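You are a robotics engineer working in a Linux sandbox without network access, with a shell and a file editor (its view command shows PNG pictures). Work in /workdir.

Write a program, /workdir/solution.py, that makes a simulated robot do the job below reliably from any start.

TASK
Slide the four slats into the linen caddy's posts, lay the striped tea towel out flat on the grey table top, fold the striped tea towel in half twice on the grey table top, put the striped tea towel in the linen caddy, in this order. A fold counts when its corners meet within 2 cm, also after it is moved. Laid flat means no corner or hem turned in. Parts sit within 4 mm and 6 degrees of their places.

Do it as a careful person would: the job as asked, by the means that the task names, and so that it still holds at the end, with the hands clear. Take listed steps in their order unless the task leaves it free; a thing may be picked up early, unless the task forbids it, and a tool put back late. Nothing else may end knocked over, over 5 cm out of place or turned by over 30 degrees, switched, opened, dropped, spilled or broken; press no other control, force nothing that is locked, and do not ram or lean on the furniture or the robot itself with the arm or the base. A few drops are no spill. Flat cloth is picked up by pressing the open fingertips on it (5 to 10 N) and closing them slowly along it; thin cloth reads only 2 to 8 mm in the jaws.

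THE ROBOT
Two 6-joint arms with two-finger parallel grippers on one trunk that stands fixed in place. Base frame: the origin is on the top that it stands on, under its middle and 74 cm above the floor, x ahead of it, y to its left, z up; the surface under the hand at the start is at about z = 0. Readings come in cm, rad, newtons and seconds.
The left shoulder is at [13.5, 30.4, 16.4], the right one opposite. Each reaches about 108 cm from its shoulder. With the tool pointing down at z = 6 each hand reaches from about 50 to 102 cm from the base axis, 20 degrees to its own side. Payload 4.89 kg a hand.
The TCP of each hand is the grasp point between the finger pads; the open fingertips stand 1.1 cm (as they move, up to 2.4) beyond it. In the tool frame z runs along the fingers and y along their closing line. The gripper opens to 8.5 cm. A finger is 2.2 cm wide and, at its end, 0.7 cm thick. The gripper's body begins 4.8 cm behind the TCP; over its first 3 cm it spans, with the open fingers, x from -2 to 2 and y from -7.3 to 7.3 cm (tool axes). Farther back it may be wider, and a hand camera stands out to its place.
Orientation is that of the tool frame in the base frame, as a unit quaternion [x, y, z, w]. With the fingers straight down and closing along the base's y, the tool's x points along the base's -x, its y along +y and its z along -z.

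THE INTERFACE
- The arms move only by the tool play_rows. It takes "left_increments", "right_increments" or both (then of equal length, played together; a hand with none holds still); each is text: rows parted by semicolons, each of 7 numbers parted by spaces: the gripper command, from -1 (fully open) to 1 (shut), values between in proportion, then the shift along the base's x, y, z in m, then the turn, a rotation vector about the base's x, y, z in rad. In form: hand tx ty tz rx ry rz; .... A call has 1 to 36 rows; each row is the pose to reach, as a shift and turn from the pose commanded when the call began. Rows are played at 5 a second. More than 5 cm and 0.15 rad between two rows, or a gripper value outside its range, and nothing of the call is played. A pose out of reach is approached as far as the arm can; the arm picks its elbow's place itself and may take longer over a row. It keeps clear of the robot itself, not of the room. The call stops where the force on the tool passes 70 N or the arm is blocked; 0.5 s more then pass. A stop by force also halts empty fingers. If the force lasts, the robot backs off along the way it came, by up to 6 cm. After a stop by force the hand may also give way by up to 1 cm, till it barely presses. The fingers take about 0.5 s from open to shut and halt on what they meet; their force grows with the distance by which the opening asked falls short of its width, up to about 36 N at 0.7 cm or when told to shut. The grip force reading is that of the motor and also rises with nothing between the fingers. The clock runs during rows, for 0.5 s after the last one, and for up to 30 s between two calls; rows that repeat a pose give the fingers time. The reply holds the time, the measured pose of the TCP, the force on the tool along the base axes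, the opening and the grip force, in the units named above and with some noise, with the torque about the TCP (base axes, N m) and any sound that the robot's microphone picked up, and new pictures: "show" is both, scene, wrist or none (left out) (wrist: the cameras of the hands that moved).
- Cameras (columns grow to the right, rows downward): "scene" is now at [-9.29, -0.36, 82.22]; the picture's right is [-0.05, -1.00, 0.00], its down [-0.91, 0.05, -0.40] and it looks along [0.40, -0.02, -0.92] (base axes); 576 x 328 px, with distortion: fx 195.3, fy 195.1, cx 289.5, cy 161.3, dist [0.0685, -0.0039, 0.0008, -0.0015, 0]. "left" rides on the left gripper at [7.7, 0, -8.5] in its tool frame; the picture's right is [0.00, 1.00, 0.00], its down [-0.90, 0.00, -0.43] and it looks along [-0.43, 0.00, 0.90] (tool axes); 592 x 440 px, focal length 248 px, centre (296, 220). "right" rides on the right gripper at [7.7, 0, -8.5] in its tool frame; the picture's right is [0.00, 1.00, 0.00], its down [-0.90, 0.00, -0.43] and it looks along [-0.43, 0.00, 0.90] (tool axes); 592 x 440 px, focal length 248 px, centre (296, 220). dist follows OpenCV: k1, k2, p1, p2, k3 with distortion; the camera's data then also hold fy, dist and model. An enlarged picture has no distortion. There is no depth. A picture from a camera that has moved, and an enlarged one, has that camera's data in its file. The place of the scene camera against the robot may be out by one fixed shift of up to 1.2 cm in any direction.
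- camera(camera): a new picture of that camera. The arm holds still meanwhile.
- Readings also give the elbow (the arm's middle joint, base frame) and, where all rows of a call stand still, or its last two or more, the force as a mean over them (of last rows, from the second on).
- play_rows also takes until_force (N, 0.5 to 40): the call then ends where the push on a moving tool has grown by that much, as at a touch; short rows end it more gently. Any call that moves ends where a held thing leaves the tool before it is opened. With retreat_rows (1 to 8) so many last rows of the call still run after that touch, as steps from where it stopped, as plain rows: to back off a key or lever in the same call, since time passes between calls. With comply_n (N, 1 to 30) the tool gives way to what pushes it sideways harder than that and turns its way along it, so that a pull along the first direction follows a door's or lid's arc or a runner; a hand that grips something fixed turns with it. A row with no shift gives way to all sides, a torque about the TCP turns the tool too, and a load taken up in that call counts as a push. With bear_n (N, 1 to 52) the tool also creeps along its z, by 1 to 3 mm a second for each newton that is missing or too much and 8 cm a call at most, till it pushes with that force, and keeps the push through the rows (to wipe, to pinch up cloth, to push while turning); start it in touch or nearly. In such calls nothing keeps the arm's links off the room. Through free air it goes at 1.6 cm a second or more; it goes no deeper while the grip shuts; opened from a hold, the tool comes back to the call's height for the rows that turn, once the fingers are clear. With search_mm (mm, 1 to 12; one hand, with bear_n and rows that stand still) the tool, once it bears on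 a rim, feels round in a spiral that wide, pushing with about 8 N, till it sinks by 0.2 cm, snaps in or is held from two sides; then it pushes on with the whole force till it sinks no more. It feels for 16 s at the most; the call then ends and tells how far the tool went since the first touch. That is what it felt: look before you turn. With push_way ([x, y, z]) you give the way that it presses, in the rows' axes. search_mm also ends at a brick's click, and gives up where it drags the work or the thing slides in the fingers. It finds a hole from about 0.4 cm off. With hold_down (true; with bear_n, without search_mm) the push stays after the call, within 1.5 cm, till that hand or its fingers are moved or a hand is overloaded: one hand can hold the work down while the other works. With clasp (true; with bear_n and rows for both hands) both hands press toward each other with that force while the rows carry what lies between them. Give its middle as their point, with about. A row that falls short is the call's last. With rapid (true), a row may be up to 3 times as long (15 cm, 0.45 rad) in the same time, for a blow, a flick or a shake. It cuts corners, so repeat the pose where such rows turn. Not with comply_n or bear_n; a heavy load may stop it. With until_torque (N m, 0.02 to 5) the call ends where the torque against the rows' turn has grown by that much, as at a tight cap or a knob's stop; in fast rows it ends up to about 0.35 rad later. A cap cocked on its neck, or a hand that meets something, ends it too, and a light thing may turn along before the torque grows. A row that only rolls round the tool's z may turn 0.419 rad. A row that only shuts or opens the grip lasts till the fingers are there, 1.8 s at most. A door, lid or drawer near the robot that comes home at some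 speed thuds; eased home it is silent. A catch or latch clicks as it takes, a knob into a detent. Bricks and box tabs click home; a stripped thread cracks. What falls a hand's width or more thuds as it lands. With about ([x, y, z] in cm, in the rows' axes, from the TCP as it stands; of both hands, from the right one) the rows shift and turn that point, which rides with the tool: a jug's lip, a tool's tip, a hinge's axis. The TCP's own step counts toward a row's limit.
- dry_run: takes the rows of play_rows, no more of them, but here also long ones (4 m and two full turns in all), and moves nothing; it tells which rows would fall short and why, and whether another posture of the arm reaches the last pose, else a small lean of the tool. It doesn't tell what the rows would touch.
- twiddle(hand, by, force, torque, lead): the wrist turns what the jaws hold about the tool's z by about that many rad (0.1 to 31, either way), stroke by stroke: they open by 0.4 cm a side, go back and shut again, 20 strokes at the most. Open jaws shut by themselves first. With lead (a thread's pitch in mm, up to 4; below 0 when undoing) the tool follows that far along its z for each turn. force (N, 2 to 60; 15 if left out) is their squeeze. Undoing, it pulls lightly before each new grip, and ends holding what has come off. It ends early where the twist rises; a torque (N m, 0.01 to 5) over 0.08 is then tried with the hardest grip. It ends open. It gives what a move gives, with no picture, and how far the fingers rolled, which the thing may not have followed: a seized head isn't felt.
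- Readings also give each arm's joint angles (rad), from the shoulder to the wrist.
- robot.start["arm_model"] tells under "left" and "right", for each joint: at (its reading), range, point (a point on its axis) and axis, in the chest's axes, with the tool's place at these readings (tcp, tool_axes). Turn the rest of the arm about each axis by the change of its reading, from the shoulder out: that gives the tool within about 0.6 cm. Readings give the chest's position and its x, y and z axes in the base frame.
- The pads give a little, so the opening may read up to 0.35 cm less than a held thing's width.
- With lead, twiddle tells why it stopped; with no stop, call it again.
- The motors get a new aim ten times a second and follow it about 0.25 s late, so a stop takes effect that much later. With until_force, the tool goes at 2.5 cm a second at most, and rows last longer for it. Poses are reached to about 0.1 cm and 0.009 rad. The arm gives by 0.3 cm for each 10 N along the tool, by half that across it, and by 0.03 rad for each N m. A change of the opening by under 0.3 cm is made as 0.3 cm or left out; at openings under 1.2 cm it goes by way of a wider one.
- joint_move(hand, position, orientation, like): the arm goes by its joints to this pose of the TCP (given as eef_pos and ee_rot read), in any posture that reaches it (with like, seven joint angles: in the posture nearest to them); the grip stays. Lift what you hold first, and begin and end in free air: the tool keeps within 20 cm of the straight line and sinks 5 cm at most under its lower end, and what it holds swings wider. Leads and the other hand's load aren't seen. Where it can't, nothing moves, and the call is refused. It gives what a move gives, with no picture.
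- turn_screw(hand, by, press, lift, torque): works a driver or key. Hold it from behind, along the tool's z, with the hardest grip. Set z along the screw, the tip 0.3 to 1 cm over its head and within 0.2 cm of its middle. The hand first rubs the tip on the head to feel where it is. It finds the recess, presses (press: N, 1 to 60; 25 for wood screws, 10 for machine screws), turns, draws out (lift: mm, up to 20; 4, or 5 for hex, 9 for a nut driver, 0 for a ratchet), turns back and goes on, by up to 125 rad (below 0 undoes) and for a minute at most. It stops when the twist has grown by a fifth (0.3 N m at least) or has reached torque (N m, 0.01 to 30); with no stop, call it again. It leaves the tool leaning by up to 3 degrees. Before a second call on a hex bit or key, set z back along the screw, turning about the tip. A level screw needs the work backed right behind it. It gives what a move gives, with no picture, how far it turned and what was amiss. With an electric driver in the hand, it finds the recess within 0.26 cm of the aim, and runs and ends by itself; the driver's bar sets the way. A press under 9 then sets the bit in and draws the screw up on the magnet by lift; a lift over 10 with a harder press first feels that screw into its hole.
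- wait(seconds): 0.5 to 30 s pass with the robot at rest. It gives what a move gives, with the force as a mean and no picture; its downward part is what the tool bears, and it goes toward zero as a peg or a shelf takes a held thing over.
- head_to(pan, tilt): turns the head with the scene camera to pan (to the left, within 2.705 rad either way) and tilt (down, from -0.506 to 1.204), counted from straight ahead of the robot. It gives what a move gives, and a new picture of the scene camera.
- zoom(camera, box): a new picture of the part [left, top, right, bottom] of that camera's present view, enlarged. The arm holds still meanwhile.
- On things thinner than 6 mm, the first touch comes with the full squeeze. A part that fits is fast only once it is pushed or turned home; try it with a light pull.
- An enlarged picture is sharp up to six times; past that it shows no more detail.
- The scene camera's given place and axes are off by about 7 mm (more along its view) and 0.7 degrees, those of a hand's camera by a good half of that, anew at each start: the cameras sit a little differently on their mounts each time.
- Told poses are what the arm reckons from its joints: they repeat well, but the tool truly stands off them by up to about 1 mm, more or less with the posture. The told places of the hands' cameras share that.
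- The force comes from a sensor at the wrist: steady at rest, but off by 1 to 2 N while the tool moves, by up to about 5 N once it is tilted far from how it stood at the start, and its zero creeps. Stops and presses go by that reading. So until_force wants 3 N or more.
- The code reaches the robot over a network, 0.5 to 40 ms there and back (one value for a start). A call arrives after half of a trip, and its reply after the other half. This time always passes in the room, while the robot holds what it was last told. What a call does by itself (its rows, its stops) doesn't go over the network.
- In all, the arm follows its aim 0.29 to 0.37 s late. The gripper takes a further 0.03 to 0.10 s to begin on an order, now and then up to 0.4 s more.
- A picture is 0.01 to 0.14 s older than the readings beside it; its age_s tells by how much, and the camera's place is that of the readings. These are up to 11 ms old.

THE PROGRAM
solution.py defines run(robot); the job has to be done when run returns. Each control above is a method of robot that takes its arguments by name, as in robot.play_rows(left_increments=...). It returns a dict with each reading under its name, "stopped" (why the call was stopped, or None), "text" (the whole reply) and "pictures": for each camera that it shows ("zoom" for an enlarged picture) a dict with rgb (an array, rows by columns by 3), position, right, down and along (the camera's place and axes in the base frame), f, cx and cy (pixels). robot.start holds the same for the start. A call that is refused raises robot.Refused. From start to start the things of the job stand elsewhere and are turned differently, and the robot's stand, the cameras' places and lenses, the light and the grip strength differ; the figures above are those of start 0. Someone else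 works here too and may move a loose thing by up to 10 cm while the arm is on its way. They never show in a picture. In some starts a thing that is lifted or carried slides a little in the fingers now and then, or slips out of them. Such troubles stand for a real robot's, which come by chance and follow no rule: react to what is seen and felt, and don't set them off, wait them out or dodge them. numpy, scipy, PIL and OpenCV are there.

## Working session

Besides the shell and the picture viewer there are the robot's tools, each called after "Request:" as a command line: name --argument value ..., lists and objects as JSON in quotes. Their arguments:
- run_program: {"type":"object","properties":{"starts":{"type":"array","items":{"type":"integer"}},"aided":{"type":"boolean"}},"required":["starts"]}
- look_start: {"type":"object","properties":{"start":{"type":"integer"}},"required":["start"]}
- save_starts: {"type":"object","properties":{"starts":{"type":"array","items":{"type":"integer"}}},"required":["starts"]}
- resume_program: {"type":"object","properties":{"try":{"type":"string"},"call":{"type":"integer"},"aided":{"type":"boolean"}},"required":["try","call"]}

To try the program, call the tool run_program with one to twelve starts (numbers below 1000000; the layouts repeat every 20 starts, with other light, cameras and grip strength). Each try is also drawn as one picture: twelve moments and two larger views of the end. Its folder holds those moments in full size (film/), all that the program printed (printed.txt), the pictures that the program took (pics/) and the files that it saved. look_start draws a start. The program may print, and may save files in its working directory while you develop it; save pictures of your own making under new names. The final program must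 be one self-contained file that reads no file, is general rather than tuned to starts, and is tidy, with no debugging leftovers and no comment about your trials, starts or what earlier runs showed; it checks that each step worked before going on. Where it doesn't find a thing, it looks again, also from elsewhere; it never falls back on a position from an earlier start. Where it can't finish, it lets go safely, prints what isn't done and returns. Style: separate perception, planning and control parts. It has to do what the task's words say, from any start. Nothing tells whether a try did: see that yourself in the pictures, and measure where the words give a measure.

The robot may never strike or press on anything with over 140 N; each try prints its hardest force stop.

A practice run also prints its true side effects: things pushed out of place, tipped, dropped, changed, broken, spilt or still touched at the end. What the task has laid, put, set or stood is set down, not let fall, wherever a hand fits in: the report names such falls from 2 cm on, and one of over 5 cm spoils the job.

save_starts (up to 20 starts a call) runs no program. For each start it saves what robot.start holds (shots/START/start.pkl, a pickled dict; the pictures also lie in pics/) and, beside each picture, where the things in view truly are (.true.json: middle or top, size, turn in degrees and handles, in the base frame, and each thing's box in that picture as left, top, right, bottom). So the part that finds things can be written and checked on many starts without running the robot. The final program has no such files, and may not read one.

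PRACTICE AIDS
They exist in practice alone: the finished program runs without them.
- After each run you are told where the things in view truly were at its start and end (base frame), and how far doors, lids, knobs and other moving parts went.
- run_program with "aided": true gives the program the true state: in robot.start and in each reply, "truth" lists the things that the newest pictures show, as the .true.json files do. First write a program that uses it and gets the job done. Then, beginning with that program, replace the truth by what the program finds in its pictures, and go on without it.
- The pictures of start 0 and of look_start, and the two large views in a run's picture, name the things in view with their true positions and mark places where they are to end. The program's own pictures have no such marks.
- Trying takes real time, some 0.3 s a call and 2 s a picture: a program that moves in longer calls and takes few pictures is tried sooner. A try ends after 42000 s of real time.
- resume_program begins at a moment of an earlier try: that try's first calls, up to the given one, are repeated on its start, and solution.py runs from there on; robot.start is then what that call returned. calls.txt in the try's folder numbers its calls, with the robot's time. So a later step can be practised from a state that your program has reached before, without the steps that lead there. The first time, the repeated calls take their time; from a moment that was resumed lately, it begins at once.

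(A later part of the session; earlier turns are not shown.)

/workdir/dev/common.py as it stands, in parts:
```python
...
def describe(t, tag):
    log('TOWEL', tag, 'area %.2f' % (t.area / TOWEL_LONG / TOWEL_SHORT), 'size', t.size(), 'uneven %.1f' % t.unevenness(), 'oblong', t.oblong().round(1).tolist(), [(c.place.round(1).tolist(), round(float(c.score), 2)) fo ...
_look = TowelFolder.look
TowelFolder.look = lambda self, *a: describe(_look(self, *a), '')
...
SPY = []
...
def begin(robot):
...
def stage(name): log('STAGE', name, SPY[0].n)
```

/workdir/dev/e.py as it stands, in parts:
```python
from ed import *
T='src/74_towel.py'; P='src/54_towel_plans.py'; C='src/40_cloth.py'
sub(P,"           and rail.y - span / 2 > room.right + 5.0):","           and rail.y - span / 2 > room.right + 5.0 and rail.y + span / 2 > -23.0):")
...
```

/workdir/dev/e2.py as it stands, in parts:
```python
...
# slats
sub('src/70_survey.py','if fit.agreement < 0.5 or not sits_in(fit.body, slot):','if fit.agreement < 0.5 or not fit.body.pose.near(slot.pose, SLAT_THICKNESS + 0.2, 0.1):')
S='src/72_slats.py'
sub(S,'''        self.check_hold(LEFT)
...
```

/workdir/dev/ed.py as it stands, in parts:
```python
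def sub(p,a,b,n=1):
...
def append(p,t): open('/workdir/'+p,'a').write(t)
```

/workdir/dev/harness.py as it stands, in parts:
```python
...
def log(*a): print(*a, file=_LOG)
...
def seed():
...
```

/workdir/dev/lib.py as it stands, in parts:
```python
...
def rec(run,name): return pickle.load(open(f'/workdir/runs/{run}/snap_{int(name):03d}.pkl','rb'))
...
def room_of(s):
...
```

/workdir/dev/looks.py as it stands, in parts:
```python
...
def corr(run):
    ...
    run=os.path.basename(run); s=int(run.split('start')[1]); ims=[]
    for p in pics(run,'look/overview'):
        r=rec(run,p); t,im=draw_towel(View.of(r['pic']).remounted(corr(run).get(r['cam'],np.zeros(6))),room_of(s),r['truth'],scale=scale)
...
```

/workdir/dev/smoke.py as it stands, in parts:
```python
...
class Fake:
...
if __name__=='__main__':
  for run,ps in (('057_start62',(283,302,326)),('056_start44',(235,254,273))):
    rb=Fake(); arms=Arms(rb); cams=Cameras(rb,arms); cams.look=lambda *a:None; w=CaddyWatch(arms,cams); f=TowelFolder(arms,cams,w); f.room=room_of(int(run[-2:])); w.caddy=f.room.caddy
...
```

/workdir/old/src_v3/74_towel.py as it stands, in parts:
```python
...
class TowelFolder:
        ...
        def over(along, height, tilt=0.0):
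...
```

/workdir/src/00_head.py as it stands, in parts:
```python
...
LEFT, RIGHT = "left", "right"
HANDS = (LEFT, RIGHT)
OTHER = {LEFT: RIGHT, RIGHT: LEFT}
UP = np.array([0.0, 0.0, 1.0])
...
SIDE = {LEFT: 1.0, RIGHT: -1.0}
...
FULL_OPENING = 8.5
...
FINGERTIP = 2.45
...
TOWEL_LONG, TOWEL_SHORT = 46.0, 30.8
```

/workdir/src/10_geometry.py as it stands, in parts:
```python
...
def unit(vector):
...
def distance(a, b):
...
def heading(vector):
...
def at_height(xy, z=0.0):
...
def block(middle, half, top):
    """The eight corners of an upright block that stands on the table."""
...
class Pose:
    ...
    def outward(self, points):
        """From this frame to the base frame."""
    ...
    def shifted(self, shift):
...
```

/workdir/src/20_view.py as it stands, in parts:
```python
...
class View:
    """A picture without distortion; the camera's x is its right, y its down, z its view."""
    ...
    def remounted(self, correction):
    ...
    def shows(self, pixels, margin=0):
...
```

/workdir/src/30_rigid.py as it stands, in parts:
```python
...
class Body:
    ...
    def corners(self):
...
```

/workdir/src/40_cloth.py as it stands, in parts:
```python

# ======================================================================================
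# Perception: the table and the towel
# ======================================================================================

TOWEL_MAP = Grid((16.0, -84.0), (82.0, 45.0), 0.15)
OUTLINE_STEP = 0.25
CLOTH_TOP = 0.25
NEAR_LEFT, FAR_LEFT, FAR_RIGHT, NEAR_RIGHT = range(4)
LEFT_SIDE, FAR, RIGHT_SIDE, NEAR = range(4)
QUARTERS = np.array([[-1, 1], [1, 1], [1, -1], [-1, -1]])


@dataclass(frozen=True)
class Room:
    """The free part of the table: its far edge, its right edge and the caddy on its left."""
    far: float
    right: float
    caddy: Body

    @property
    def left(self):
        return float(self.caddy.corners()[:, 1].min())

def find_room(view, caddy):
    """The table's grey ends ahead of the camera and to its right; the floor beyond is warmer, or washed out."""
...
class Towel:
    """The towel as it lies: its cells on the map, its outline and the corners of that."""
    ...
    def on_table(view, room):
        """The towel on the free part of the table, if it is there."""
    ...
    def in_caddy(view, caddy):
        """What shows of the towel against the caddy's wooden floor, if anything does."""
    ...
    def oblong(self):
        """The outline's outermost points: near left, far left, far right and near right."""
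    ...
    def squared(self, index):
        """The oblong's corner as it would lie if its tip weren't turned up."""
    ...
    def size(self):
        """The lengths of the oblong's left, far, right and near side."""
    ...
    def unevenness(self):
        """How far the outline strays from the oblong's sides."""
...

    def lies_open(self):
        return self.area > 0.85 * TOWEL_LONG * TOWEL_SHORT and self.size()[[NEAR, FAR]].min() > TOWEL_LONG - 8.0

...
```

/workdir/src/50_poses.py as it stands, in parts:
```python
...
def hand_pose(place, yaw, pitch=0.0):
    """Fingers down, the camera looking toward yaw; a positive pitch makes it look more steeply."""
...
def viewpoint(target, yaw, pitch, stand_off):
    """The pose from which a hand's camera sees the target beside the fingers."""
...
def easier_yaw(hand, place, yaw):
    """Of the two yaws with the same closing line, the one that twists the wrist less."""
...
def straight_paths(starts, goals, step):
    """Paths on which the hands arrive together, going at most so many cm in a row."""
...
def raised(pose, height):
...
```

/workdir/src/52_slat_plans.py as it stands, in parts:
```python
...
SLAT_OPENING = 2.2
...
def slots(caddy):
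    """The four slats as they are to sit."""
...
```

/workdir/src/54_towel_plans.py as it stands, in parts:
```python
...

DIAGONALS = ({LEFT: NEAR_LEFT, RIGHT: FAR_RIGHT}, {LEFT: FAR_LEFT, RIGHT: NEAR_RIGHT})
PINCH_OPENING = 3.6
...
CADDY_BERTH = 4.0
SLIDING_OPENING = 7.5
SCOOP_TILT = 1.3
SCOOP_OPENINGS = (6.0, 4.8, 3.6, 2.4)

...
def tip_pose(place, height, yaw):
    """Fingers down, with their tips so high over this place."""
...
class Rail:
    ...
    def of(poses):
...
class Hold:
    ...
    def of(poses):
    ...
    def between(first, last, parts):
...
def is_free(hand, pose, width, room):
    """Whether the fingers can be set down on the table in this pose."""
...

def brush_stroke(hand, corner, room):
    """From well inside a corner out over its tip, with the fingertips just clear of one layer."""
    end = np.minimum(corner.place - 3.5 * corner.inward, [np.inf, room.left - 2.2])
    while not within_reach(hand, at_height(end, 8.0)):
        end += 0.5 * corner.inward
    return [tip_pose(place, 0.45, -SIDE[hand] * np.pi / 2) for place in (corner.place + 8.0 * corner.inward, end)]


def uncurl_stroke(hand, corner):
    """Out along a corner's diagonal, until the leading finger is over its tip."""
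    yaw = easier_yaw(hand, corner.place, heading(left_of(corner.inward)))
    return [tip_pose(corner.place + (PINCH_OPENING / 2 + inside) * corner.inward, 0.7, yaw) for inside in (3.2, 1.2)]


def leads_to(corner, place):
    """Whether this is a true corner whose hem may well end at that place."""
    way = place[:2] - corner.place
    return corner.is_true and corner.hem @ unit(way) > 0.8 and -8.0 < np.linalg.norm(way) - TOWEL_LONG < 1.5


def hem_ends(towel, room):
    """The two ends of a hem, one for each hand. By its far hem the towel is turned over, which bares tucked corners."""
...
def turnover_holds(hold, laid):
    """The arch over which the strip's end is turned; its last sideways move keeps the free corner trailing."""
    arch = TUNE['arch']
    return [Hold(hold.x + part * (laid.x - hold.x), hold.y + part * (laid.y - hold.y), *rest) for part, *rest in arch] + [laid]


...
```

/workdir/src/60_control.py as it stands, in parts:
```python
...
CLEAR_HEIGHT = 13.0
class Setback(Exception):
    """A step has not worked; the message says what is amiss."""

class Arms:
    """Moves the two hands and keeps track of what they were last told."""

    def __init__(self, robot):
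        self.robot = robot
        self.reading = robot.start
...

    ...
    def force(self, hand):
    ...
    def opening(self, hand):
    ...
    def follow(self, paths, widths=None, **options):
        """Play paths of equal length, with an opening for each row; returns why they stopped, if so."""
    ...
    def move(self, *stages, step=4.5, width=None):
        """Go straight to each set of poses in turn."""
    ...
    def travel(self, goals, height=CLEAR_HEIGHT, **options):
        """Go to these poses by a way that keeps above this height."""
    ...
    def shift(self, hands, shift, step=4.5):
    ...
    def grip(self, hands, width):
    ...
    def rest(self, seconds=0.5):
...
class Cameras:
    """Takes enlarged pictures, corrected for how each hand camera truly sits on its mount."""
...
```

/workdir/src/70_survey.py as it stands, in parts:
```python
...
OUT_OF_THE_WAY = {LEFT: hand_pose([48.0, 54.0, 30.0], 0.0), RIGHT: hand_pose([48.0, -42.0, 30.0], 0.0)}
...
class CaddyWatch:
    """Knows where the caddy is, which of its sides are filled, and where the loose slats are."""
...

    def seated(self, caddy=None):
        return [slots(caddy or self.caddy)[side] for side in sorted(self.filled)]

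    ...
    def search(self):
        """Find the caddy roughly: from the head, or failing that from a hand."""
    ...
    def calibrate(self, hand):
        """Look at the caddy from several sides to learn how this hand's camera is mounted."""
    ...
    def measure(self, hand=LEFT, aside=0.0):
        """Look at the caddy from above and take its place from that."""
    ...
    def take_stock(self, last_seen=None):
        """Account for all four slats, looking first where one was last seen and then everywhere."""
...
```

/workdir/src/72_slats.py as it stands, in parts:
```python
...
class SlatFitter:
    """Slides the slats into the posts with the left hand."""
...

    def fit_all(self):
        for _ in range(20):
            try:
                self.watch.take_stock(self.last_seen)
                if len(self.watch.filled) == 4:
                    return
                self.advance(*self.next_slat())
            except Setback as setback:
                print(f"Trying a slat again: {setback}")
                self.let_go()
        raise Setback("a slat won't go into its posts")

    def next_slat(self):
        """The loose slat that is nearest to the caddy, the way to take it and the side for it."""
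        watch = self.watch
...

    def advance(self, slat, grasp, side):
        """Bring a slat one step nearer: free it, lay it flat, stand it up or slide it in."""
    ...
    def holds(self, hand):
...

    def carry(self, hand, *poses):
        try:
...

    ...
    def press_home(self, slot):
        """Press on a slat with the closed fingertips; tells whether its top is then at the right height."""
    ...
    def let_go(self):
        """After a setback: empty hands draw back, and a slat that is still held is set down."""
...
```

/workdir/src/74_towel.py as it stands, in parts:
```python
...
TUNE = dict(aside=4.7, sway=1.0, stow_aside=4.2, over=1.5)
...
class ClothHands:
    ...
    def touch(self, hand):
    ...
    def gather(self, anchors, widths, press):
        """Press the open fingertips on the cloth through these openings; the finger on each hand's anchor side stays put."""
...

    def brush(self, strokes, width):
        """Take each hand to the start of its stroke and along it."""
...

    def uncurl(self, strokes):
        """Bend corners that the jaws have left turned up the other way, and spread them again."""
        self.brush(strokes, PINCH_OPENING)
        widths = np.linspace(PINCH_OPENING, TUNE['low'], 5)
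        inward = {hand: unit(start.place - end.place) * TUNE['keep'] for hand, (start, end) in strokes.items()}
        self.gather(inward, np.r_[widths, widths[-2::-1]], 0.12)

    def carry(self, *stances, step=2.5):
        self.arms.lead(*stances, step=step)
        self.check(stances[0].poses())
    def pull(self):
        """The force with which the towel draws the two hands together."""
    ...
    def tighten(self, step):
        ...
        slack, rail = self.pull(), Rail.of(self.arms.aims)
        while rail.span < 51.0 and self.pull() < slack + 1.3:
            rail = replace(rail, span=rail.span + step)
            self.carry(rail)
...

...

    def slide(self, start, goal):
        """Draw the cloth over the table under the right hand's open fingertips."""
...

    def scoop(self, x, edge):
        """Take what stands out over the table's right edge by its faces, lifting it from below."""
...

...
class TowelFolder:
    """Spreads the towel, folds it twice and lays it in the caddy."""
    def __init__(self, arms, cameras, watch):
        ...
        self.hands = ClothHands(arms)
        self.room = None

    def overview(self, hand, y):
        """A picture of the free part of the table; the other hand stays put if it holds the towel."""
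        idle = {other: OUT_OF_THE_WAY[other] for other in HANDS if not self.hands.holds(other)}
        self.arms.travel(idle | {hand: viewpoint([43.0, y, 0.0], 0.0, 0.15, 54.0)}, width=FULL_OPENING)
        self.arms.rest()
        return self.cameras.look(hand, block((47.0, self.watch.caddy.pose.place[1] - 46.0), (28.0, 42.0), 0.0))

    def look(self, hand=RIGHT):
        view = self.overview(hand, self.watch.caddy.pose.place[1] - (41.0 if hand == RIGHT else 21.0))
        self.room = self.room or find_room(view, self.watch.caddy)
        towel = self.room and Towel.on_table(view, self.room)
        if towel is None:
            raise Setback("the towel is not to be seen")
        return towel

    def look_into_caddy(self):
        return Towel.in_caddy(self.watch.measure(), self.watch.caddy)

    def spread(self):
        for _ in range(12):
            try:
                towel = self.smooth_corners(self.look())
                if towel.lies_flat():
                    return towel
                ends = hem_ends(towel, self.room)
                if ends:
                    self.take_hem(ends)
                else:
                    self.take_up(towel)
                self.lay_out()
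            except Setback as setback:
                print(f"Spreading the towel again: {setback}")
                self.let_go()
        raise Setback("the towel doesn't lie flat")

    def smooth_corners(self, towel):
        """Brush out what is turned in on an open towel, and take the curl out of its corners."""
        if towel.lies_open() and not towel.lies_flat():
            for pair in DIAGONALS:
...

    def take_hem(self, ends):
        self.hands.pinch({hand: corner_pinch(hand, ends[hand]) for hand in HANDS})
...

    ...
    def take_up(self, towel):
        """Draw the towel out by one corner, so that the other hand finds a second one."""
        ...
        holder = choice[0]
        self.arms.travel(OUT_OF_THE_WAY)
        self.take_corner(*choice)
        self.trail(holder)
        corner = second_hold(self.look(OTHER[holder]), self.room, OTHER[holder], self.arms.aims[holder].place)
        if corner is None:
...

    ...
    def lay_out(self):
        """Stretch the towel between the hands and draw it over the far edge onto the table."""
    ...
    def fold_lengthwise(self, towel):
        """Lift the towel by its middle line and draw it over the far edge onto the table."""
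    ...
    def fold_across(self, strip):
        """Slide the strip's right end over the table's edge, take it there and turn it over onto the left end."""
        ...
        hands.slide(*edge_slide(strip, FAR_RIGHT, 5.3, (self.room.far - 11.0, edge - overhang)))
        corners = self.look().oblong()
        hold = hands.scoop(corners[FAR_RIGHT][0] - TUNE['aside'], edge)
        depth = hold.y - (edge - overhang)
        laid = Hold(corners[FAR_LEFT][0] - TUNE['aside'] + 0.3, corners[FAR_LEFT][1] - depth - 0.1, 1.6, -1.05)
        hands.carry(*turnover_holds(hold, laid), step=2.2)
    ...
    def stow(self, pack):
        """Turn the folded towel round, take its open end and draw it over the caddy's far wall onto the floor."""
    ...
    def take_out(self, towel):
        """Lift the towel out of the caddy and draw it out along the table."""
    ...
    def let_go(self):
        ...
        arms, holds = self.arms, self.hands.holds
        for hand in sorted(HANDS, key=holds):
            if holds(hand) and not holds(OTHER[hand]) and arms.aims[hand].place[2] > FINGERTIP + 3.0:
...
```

```bash
cd /workdir/dev; cat > e1.py <<'E'
from ed import *
C,P,T='src/40_cloth.py','src/54_towel_plans.py','src/74_towel.py'
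sub(C,'LEFT_SIDE, FAR, RIGHT_SIDE, NEAR = range(4)','FAR, NEAR = 1, 3')
between(C,'    def lies_open(self):',None,'''    def misfit(self, short, long):
        """How far the oblong's sides are from these lengths."""
        return float(np.abs(self.size() - [short, long] * 2).max())

    def turned_in(self):
        """The oblong's corners at which no true corner shows."""
        return [index for index, place in enumerate(self.oblong())
                if not any(corner.is_true and distance(corner.place, place) < 1.0 for corner in self.corners)]

    def lies_open(self):
        return self.area > 0.85 * TOWEL_LONG * TOWEL_SHORT and self.misfit(TOWEL_SHORT, TOWEL_LONG) < 8.0

    def lies_flat(self):
        return (not self.turned_in() and self.misfit(TOWEL_SHORT, TOWEL_LONG) < 1.3
                and self.area > 0.96 * TOWEL_LONG * TOWEL_SHORT and self.unevenness() < 1.9)

    def lies_folded(self, times):
        return self.misfit(TOWEL_SHORT / 2, TOWEL_LONG / times) < 2.2 and self.unevenness() < 2.5
''')
sub(P,'DIAGONALS = ({LEFT: NEAR_LEFT, RIGHT: FAR_RIGHT}, {LEFT: FAR_LEFT, RIGHT: NEAR_RIGHT})','HEMS = ({LEFT: FAR_LEFT, RIGHT: FAR_RIGHT}, {LEFT: NEAR_LEFT, RIGHT: NEAR_RIGHT})')
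between(P,'def brush_stroke','def leads_to','''def brush_stroke(hand, corner, room):
    """Where the other hand holds the towel down, and the stroke from there out over a corner, if there is room."""
    held = corner.place + 33.0 * corner.hem + 15.0 * corner.edge
    hold = tip_pose(held, 0.0, SIDE[hand] * np.pi / 2)
    stroke = [tip_pose(corner.place + beyond * unit(corner.place - held), 0.0, -SIDE[hand] * np.pi / 2)
              for beyond in np.arange(-10.0, 4.0)]
    stroke = [pose for pose in stroke if is_free(hand, pose, BRUSH_OPENING, room)]
    return (hold, stroke[0], stroke[-1]) if len(stroke) > 6 and is_free(OTHER[hand], hold, SLIDING_OPENING, room) else None


def uncurl_stroke(hand, corner):
    """Out over a corner until one finger is on the rim of its hem, and the side on which the other finger is."""
    yaw = easier_yaw(hand, corner.place, heading(corner.hem))
    place = corner.place + (TUNE['wide'] / 2 + 0.8) * corner.edge + 1.5 * corner.hem
    return tip_pose(place + 2.2 * corner.inward, 0.7, yaw), tip_pose(place, 0.7, yaw), at_height(corner.edge)


''')
sub(P,'SLIDING_OPENING = 7.5\n','SLIDING_OPENING = 7.5\nBRUSH_OPENING = 1.5\n')
sub(P,"    arch = TUNE['arch']\n","    arch = [(0.2, 10.0, 0.6), (0.5, 18.5, 0.0), (0.7, 15.0, -0.9, 0.0, -0.3), (0.85, 11.0, -1.25, 0.0, -0.6), (0.96, 6.0, -1.15)]\n")
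sub(P,"its last sideways move keeps the free corner trailing.","banking on the way down keeps its free side from flopping over.")
between(T,'    def brush(self','    def carry(','''    def uncurl(self, strokes):
        """Bend corners that the jaws have left turned up the other way, and spread them again."""
        starts, ends, anchors = (dict(zip(strokes, parts)) for parts in zip(*strokes.values()))
        self.arms.travel(starts, height=10.0, width=TUNE['wide'])
        self.arms.move(ends, step=1.2)
        widths = np.linspace(TUNE['wide'], TUNE['low'], 6)
        self.gather(anchors, np.r_[widths, widths[-2::-1]], 0.14)

''')
between(T,"        while rail.span < 51.0","            rail = replace(rail, span=rail.span + step)",'''        while self.pull() < slack + 1.3:
            if rail.span > np.hypot(TOWEL_LONG, TOWEL_SHORT) - 2.0:
                raise Setback("the towel doesn't come taut between the hands")
''')
between(T,'    def slide(self','    def scoop(','''    def set_on(self, hand, pose, width):
        self.arms.travel({hand: pose.shifted(1.5 * UP)}, width=width)
        self.touch(hand)

    def wipe(self, hand, goal, force):
        """Take fingertips that rest on the cloth over the table, pressing with this force."""
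        arms = self.arms
        goal = goal.shifted((arms.aims[hand].place[2] - goal.place[2]) * UP)
        stopped = arms.follow(straight_paths(arms.aims, {hand: goal}, 2.0), bear_n=force)
        arms.aims[hand] = arms.pose(hand)
        if stopped:
            raise Setback(stopped)

    def slide(self, start, goal):
        """Draw the cloth over the table under the right hand's open fingertips."""
        self.set_on(RIGHT, start, SLIDING_OPENING)
        self.wipe(RIGHT, goal, 4.0)

    def brush(self, hand, hold, start, end):
        """Stroke the cloth with one hand while the other holds it down."""
        self.arms.travel({hand: raised(start, CLEAR_HEIGHT), OTHER[hand]: raised(hold, CLEAR_HEIGHT)})
        self.set_on(OTHER[hand], hold, SLIDING_OPENING)
        self.arms.shift([OTHER[hand]], -0.18 * UP)
        self.set_on(hand, start, BRUSH_OPENING)
        self.wipe(hand, end, 2.0)

''')
between(T,'        self.room = None\n','    def take_hem(','''        self.room = None
        self.last_attempt = False
        self.flaws = []

    def put_away(self, attempts=4):
        """Do it all, from the start again where a step fails; returns what is amiss after the last attempt."""
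        turns = iter(range(attempts - 1, -1, -1))

        def attempt():
            self.last_attempt = next(turns) == 0
            strip = self.checked(self.fold_lengthwise(self.spread()), 1, "after the first fold")
            pack = self.checked(self.fold_across(strip), 2, "after the second fold")
            return self.checked(self.stow(pack), 2, "in the caddy")

        keep_trying(attempt, self.let_go, attempts, "the towel can't be folded and stowed")
        return self.flaws

    def checked(self, towel, folds, where):
        if towel is None:
            raise Setback(f"the towel is not to be seen {where}")
        if not towel.lies_folded(folds):
            flaw = f"the towel's corners don't meet {where}"
            if not self.last_attempt:
                raise Setback(flaw)
            self.flaws.append(flaw)
        return towel

    def glance(self, hand):
        """The towel as this hand sees it on the table; the other hand stays put if it holds the towel."""
        caddy = self.watch.caddy
        x = min(self.room.far - 27.0, 43.0) if self.room else caddy.pose.place[0] - 5.0
        y = caddy.pose.place[1]
        pose = viewpoint([x, y - (41.0 if hand == RIGHT else 19.0), 0.0], 0.0, 0.13, 54.0)
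        idle = {other: OUT_OF_THE_WAY[other] for other in HANDS if not self.hands.holds(other)}
        self.arms.travel(idle | {hand: pose}, width=FULL_OPENING)
        self.arms.rest()
        view = self.cameras.look(hand, block((47.0, y - 46.0), (30.0, 42.0), 0.0))
        self.room = replace(self.room, caddy=caddy) if self.room else find_room(view, caddy)
        return self.room and Towel.on_table(view, self.room)

    def look(self, hands=(RIGHT, LEFT)):
        towel = next(filter(None, map(self.glance, hands)), None)
        if towel is None:
            raise Setback("the towel is not to be seen")
        return towel

    def look_into_caddy(self):
        return Towel.in_caddy(self.watch.measure(), self.watch.caddy)

    def fetch(self):
        """The towel on the table; if it is in the caddy, it is taken out first."""
        towel = self.glance(RIGHT)
        if towel is None:
            stowed = self.look_into_caddy()
            if stowed:
                self.take_out(stowed)
        return towel or self.look()

    def spread(self):
        return keep_trying(self.flatten, self.let_go, 16, "the towel doesn't come to lie flat")

    def flatten(self):
        """Bring the towel one step nearer to lying flat; returns it once it does."""
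        towel = self.fetch()
        if towel.lies_open() and towel.turned_in():
            towel = self.brush_corners(towel)
        if towel.lies_flat():
            towel = self.uncurl_corners(towel)
        if towel.lies_flat():
            return towel
        ends = hem_ends(towel, self.room)
        if ends:
            self.take_hem(ends)
        else:
            self.take_up(towel)
        self.lay_out()
        return None

    def brush_corners(self, towel):
        for index in towel.turned_in():
            hand = LEFT if index in (NEAR_LEFT, FAR_LEFT) else RIGHT
            stroke = brush_stroke(hand, towel.squared(index), self.room)
            if stroke:
                self.hands.brush(hand, *stroke)
        return self.look()

    def uncurl_corners(self, towel):
        for hem in HEMS:
            strokes = {hand: uncurl_stroke(hand, towel.squared(index)) for hand, index in hem.items()}
            strokes = {hand: stroke for hand, stroke in strokes.items() if is_free(hand, stroke[1], PINCH_OPENING, self.room)}
            if strokes:
                self.hands.uncurl(strokes)
        return self.look()

''')
sub(T,'self.look(OTHER[holder])','self.look([OTHER[holder]])')
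sub(T,'''        corners = self.look().oblong()
        hold =''','''        corners = self.look().oblong()
        if distance(corners[FAR_LEFT], (self.room.far - 11.0, edge - overhang + strip.size()[FAR])) > 3.0:
            raise Setback("the towel has not slid along with the fingers")
        hold =''')
sub(T,'sorted(HANDS, key=holds)','sorted(HANDS, key=lambda each: holds(each) * arms.opening(each))')
sub('src/60_control.py','''class Arms:''','''def keep_trying(step, recover, tries, failure):
    """Repeat a step until it returns something, and recover from each setback on the way."""
    for _ in range(tries):
        try:
            outcome = step()
            if outcome:
                return outcome
        except Setback as setback:
            print(f"Setback: {setback}")
            for _ in range(2):
                with suppress(Setback):
                    recover()
                    break
    raise Setback(failure)


class Arms:''')
between('src/72_slats.py','    def fit_all(self):','    def next_slat','''    def fit_all(self):
        keep_trying(self.fit_next, self.let_go, 24, "a slat won't go into its posts")

    def fit_next(self):
        """Work on one slat, unless all four are seen to be in place; tells whether they are."""
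        self.watch.take_stock(self.last_seen)
        if len(self.watch.filled) == 4:
            return True
        self.advance(*self.next_slat())
        return False

''')
sub('src/70_survey.py','''    def seated(self''','''    def get_bearings(self):
        """Find the caddy and calibrate both hand cameras on it."""
        self.arms.grip(HANDS, SLAT_OPENING)
        self.search()
        for hand in HANDS:
            self.calibrate(hand)
        return self.caddy

    def stand_back(self):
        self.arms.travel(OUT_OF_THE_WAY)

    def seated(self''')
open('/workdir/src/90_run.py','w').write('''

# ======================================================================================
# The job: from start to end
# ======================================================================================

def run(robot):
    arms = Arms(robot)
    cameras = Cameras(robot, arms)
    watch = CaddyWatch(arms, cameras)
    to_do = ["sliding in the slats", "laying out, folding and stowing the towel"]
    try:
        keep_trying(watch.get_bearings, watch.stand_back, 3, "the caddy can't be located")
        SlatFitter(arms, cameras, watch).fit_all()
        to_do.pop(0)
        flaws = TowelFolder(arms, cameras, watch).put_away()
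        print(f"Not done properly: {'; '.join(flaws)}." if flaws else "Done: the folded towel lies in the finished caddy.")
    except Setback as setback:
        print(f"Not done: {'; '.join(to_do)} ({setback}).")
    with suppress(Setback):
        watch.stand_back()
''')
sub(T,'self.arms.travel(OUT_OF_THE_WAY)','self.watch.stand_back()',0)
sub(T,'arms.travel(OUT_OF_THE_WAY)','self.watch.stand_back()',0)
E
python3 e1.py
sed -i "s/^_look = TowelFolder.look/_look = TowelFolder.glance/; s/^TowelFolder.look = .*/def overview(self, *a):\n    t = _look(self, *a); return t and describe(t, '')\ndef look(self, *a): return overview(self, *a)\nTowelFolder.glance = look/" common.py
sed -i "s/pics(run,'look\/overview')/pics(run,'k\/overview')/" looks.py
cat > y7.py <<'E'
T0 = time.time()
class TooSlow(Exception): pass
def peek(tag=''):
    s = SPY[0]; p = np.array(s.last['right_eef_pos']); tip = Pose(p, Rotation.from_quat(s.last['right_ee_rot'])).outward(FINGERTIP * UP); log('TEST', tag, tip, s.last['right_opening'])
    if tag in ('hanging', 'wall', 'in'): SPY[1].look('scene', np.r_[block(p, (15, 18), 0), [p + [0, 0, 5]]])
    else: SPY[1].look(RIGHT, SPY[1].arms.pose(RIGHT).outward(block((-1, 0), (8, 7), 0.1) + [0, 0, 3]))
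_brush = TowelFolder.brush_corners
def brush_corners(self, t):
    before = t.turned_in(); t = _brush(self, t); log('BRUSH', before, t.turned_in(), t.lies_flat()); return t
TowelFolder.brush_corners = brush_corners
def go(robot):
    arms, cams, watch, f = begin(robot)
    watch.get_bearings()
    for h in HANDS: log('CORR', h, *cams.corrections[h])
    fitter = SlatFitter(arms, cams, watch); fitter.fit_all(); log('CADDY', *watch.caddy.pose.place, watch.caddy.pose.yaw); stage('slats')
    if seed() % 4 == 0: arms.travel({LEFT: hand_pose(at_height(watch.caddy.pose.place, 14), 0.0)}); log('PRESS', fitter.press_home(slots(watch.caddy)[0]))
    fetch = f.fetch
    def timed(*a):
        if time.time() - T0 > 50 * 60: raise TooSlow()
        return fetch(*a)
    f.fetch = timed
    for k in range(3):
        TUNE.clear(); TUNE.update(aside=[4.7, 5.4][(seed() + k) % 2], over=1.5, stow_aside=[3.0, 3.9][(seed() // 2 + k) % 2], low=1.3, wide=[3.6, 3.9][(seed() // 4 + k) % 2])
        log('TEST', TUNE)
        try:
            t = f.spread(); stage('flat')
            t = f.fold_lengthwise(t); stage('fold1')
            t = f.fold_across(t); stage('fold2')
            t = f.stow(t); t and describe(t, 'caddy'); stage('stowed')
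        except Setback as e:
            print('ROUND FAILED', e); log('SETBACK', e); f.let_go()
        except TooSlow:
            return
        if time.time() - T0 > 40 * 60: return
E
cat > smoke7.py <<'E'
from smoke import *
import lib
for run,ps in (('057_start62',(283,302,326)),('056_start44',(235,254,273))):
    rb=Fake(); arms=Arms(rb); cams=Cameras(rb,arms); w=CaddyWatch(arms,cams); f=TowelFolder(arms,cams,w); w.caddy=room_of(int(run[-2:])).caddy
    V=[View.of(rec(run,p)['pic']).remounted(corr(run)['right']) for p in ps]; cams.look=lambda *a:V[0]
    f.hands.touch=lambda h: arms.shift([h],-1.*UP); f.hands.tighten=lambda s:42.5; w.measure=lambda:None; f.look_into_caddy=lambda:None
    lib.TUNE.update(low=1.3,wide=3.9); t=f.spread(); print(rb.t); t.turned_in=lambda:[0,1,2,3]; print([brush_stroke([LEFT,RIGHT][k//2],t.squared(k),f.room) is not None for k in range(4)]); f.brush_corners(t); print(rb.t)
    cams.look=lambda *a:V[1]; s=f.checked(f.fold_lengthwise(t),1,'a')
    try: f.fold_across(s)
    except Setback as e: print(e)
    cams.look=lambda *a:V[2]; f.stow(f.look()); print(rb.t)
    cams.look=lambda *a:V[0]
    try: print(f.put_away(2))
    except Setback as e: print('X',e)
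E
python3 smoke7.py; cd ..; ./build.sh y7; grep -h "fold_across/timed/look.*PIC\|PIC.*fold_across/timed" -A1 runs/065*/log.txt | grep TOWEL | cut -c1-140 | head -14
```

```text
32.0
[True, True, True, False]
76.40000000000003
2176 solution.py
TOWEL  area 0.49 size [15.74 42.72 16.19 43.91] uneven 1.0 oblong [[40.2, -26.3], [55.9, -27.6], [55.7, -70.3], [39.5, -70.3]] [([55.6, -70.
TOWEL  area 0.27 size [16.19 23.04 16.26 23.14] uneven 0.6 oblong [[40.2, -26.4], [56.3, -27.0], [57.0, -50.1], [40.8, -49.5]] [([56.9, -50.
TOWEL  area 0.50 size [15.76 42.88 16.42 44.03] uneven 0.8 oblong [[39.7, -26.2], [55.5, -27.3], [55.9, -70.2], [39.5, -70.3]] [([55.8, -70.
TOWEL  area 0.27 size [15.56 22.73 16.4  23.77] uneven 0.5 oblong [[39.6, -26.2], [55.1, -26.9], [56.9, -49.6], [40.5, -50.0]] [([55.0, -27.
TOWEL  area 0.50 size [15.92 43.22 16.2  44.21] uneven 1.0 oblong [[44.7, -26.0], [60.6, -27.1], [60.6, -70.3], [44.4, -70.3]] [([60.5, -70.
TOWEL  area 0.28 size [17.23 22.71 16.22 22.88] uneven 0.7 oblong [[45.2, -25.4], [62.4, -26.5], [61.8, -49.2], [45.7, -48.3]] [([62.1, -26.
TOWEL  area 0.51 size [15.43 44.03 16.2  44.45] uneven 1.2 oblong [[44.9, -25.8], [60.4, -26.3], [61.5, -70.3], [45.3, -70.3]] [([61.3, -70.
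TOWEL  area 0.28 size [15.57 23.25 16.82 24.  ] uneven 0.5 oblong [[44.8, -26.0], [60.3, -26.2], [62.5, -49.3], [45.7, -50.0]] [([62.4, -49.
TOWEL  area 0.50 size [14.92 43.42 16.15 44.32] uneven 1.3 oblong [[40.1, -25.8], [55.0, -26.6], [56.1, -70.0], [39.9, -70.1]] [([56.0, -69.
TOWEL  area 0.27 size [14.39 23.46 16.62 23.94] uneven 1.2 oblong [[40.2, -25.8], [54.6, -25.9], [57.1, -49.2], [40.5, -49.7]] [([57.0, -49.
TOWEL  area 0.50 size [15.75 43.13 16.2  44.04] uneven 1.0 oblong [[39.9, -26.2], [55.6, -27.2], [55.7, -70.3], [39.5, -70.3]] [([55.6, -70.
TOWEL  area 0.27 size [16.19 22.44 16.58 23.49] uneven 0.7 oblong [[40.0, -26.3], [56.1, -27.1], [56.9, -49.6], [40.4, -49.7]] []
TOWEL  area 0.50 size [15.77 43.07 16.64 43.96] uneven 1.0 oblong [[39.4, -26.1], [55.1, -27.0], [55.7, -70.0], [39.0, -70.1]] [([55.6, -69.
TOWEL  area 0.27 size [14.99 23.19 16.66 23.74] uneven 1.0 oblong [[39.3, -26.0], [54.3, -26.1], [56.6, -49.2], [40.0, -49.8]] [([54.2, -26.Traceback (most recent call last):
  File "/workdir/dev/smoke7.py", line 8, in <module>
    cams.look=lambda *a:V[1]; s=f.checked(f.fold_lengthwise(t),1,'a')
                                ~~~~~~~~~^^^^^^^^^^^^^^^^^^^^^^^^^^^^
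  File "/workdir/src/74_towel.py", line 171, in checked
    raise Setback(flaw)
lib.Setback: the towel's corners don't meet a
```

```bash
cd /workdir/dev; sed -i "s/s=f.checked(f.fold_lengthwise(t),1,'a')/s=f.fold_lengthwise(t); print(s.size(),s.unevenness())/" smoke7.py; python3 smoke7.py
```

```text
32.0
[True, True, True, False]
76.40000000000003
[15.477 42.255 16.169 43.033] 1.2041733352255632
226.50000000000014
Setback: the towel's corners don't meet after the first fold
Setback: the towel has not slid along with the fingers
X the towel can't be folded and stowed
31.599999999999998
[True, True, True, True]
87.50000000000003
[15.067 42.756 16.202 43.283] 1.042521873941575
far right [np.float64(69.217), np.float64(15.840000000000003), np.float64(31.258000000000003)]
236.40000000000018
Setback: the towel's corners don't meet after the first fold
Setback: the towel has not slid along with the fingers
X the towel can't be folded and stowed
```

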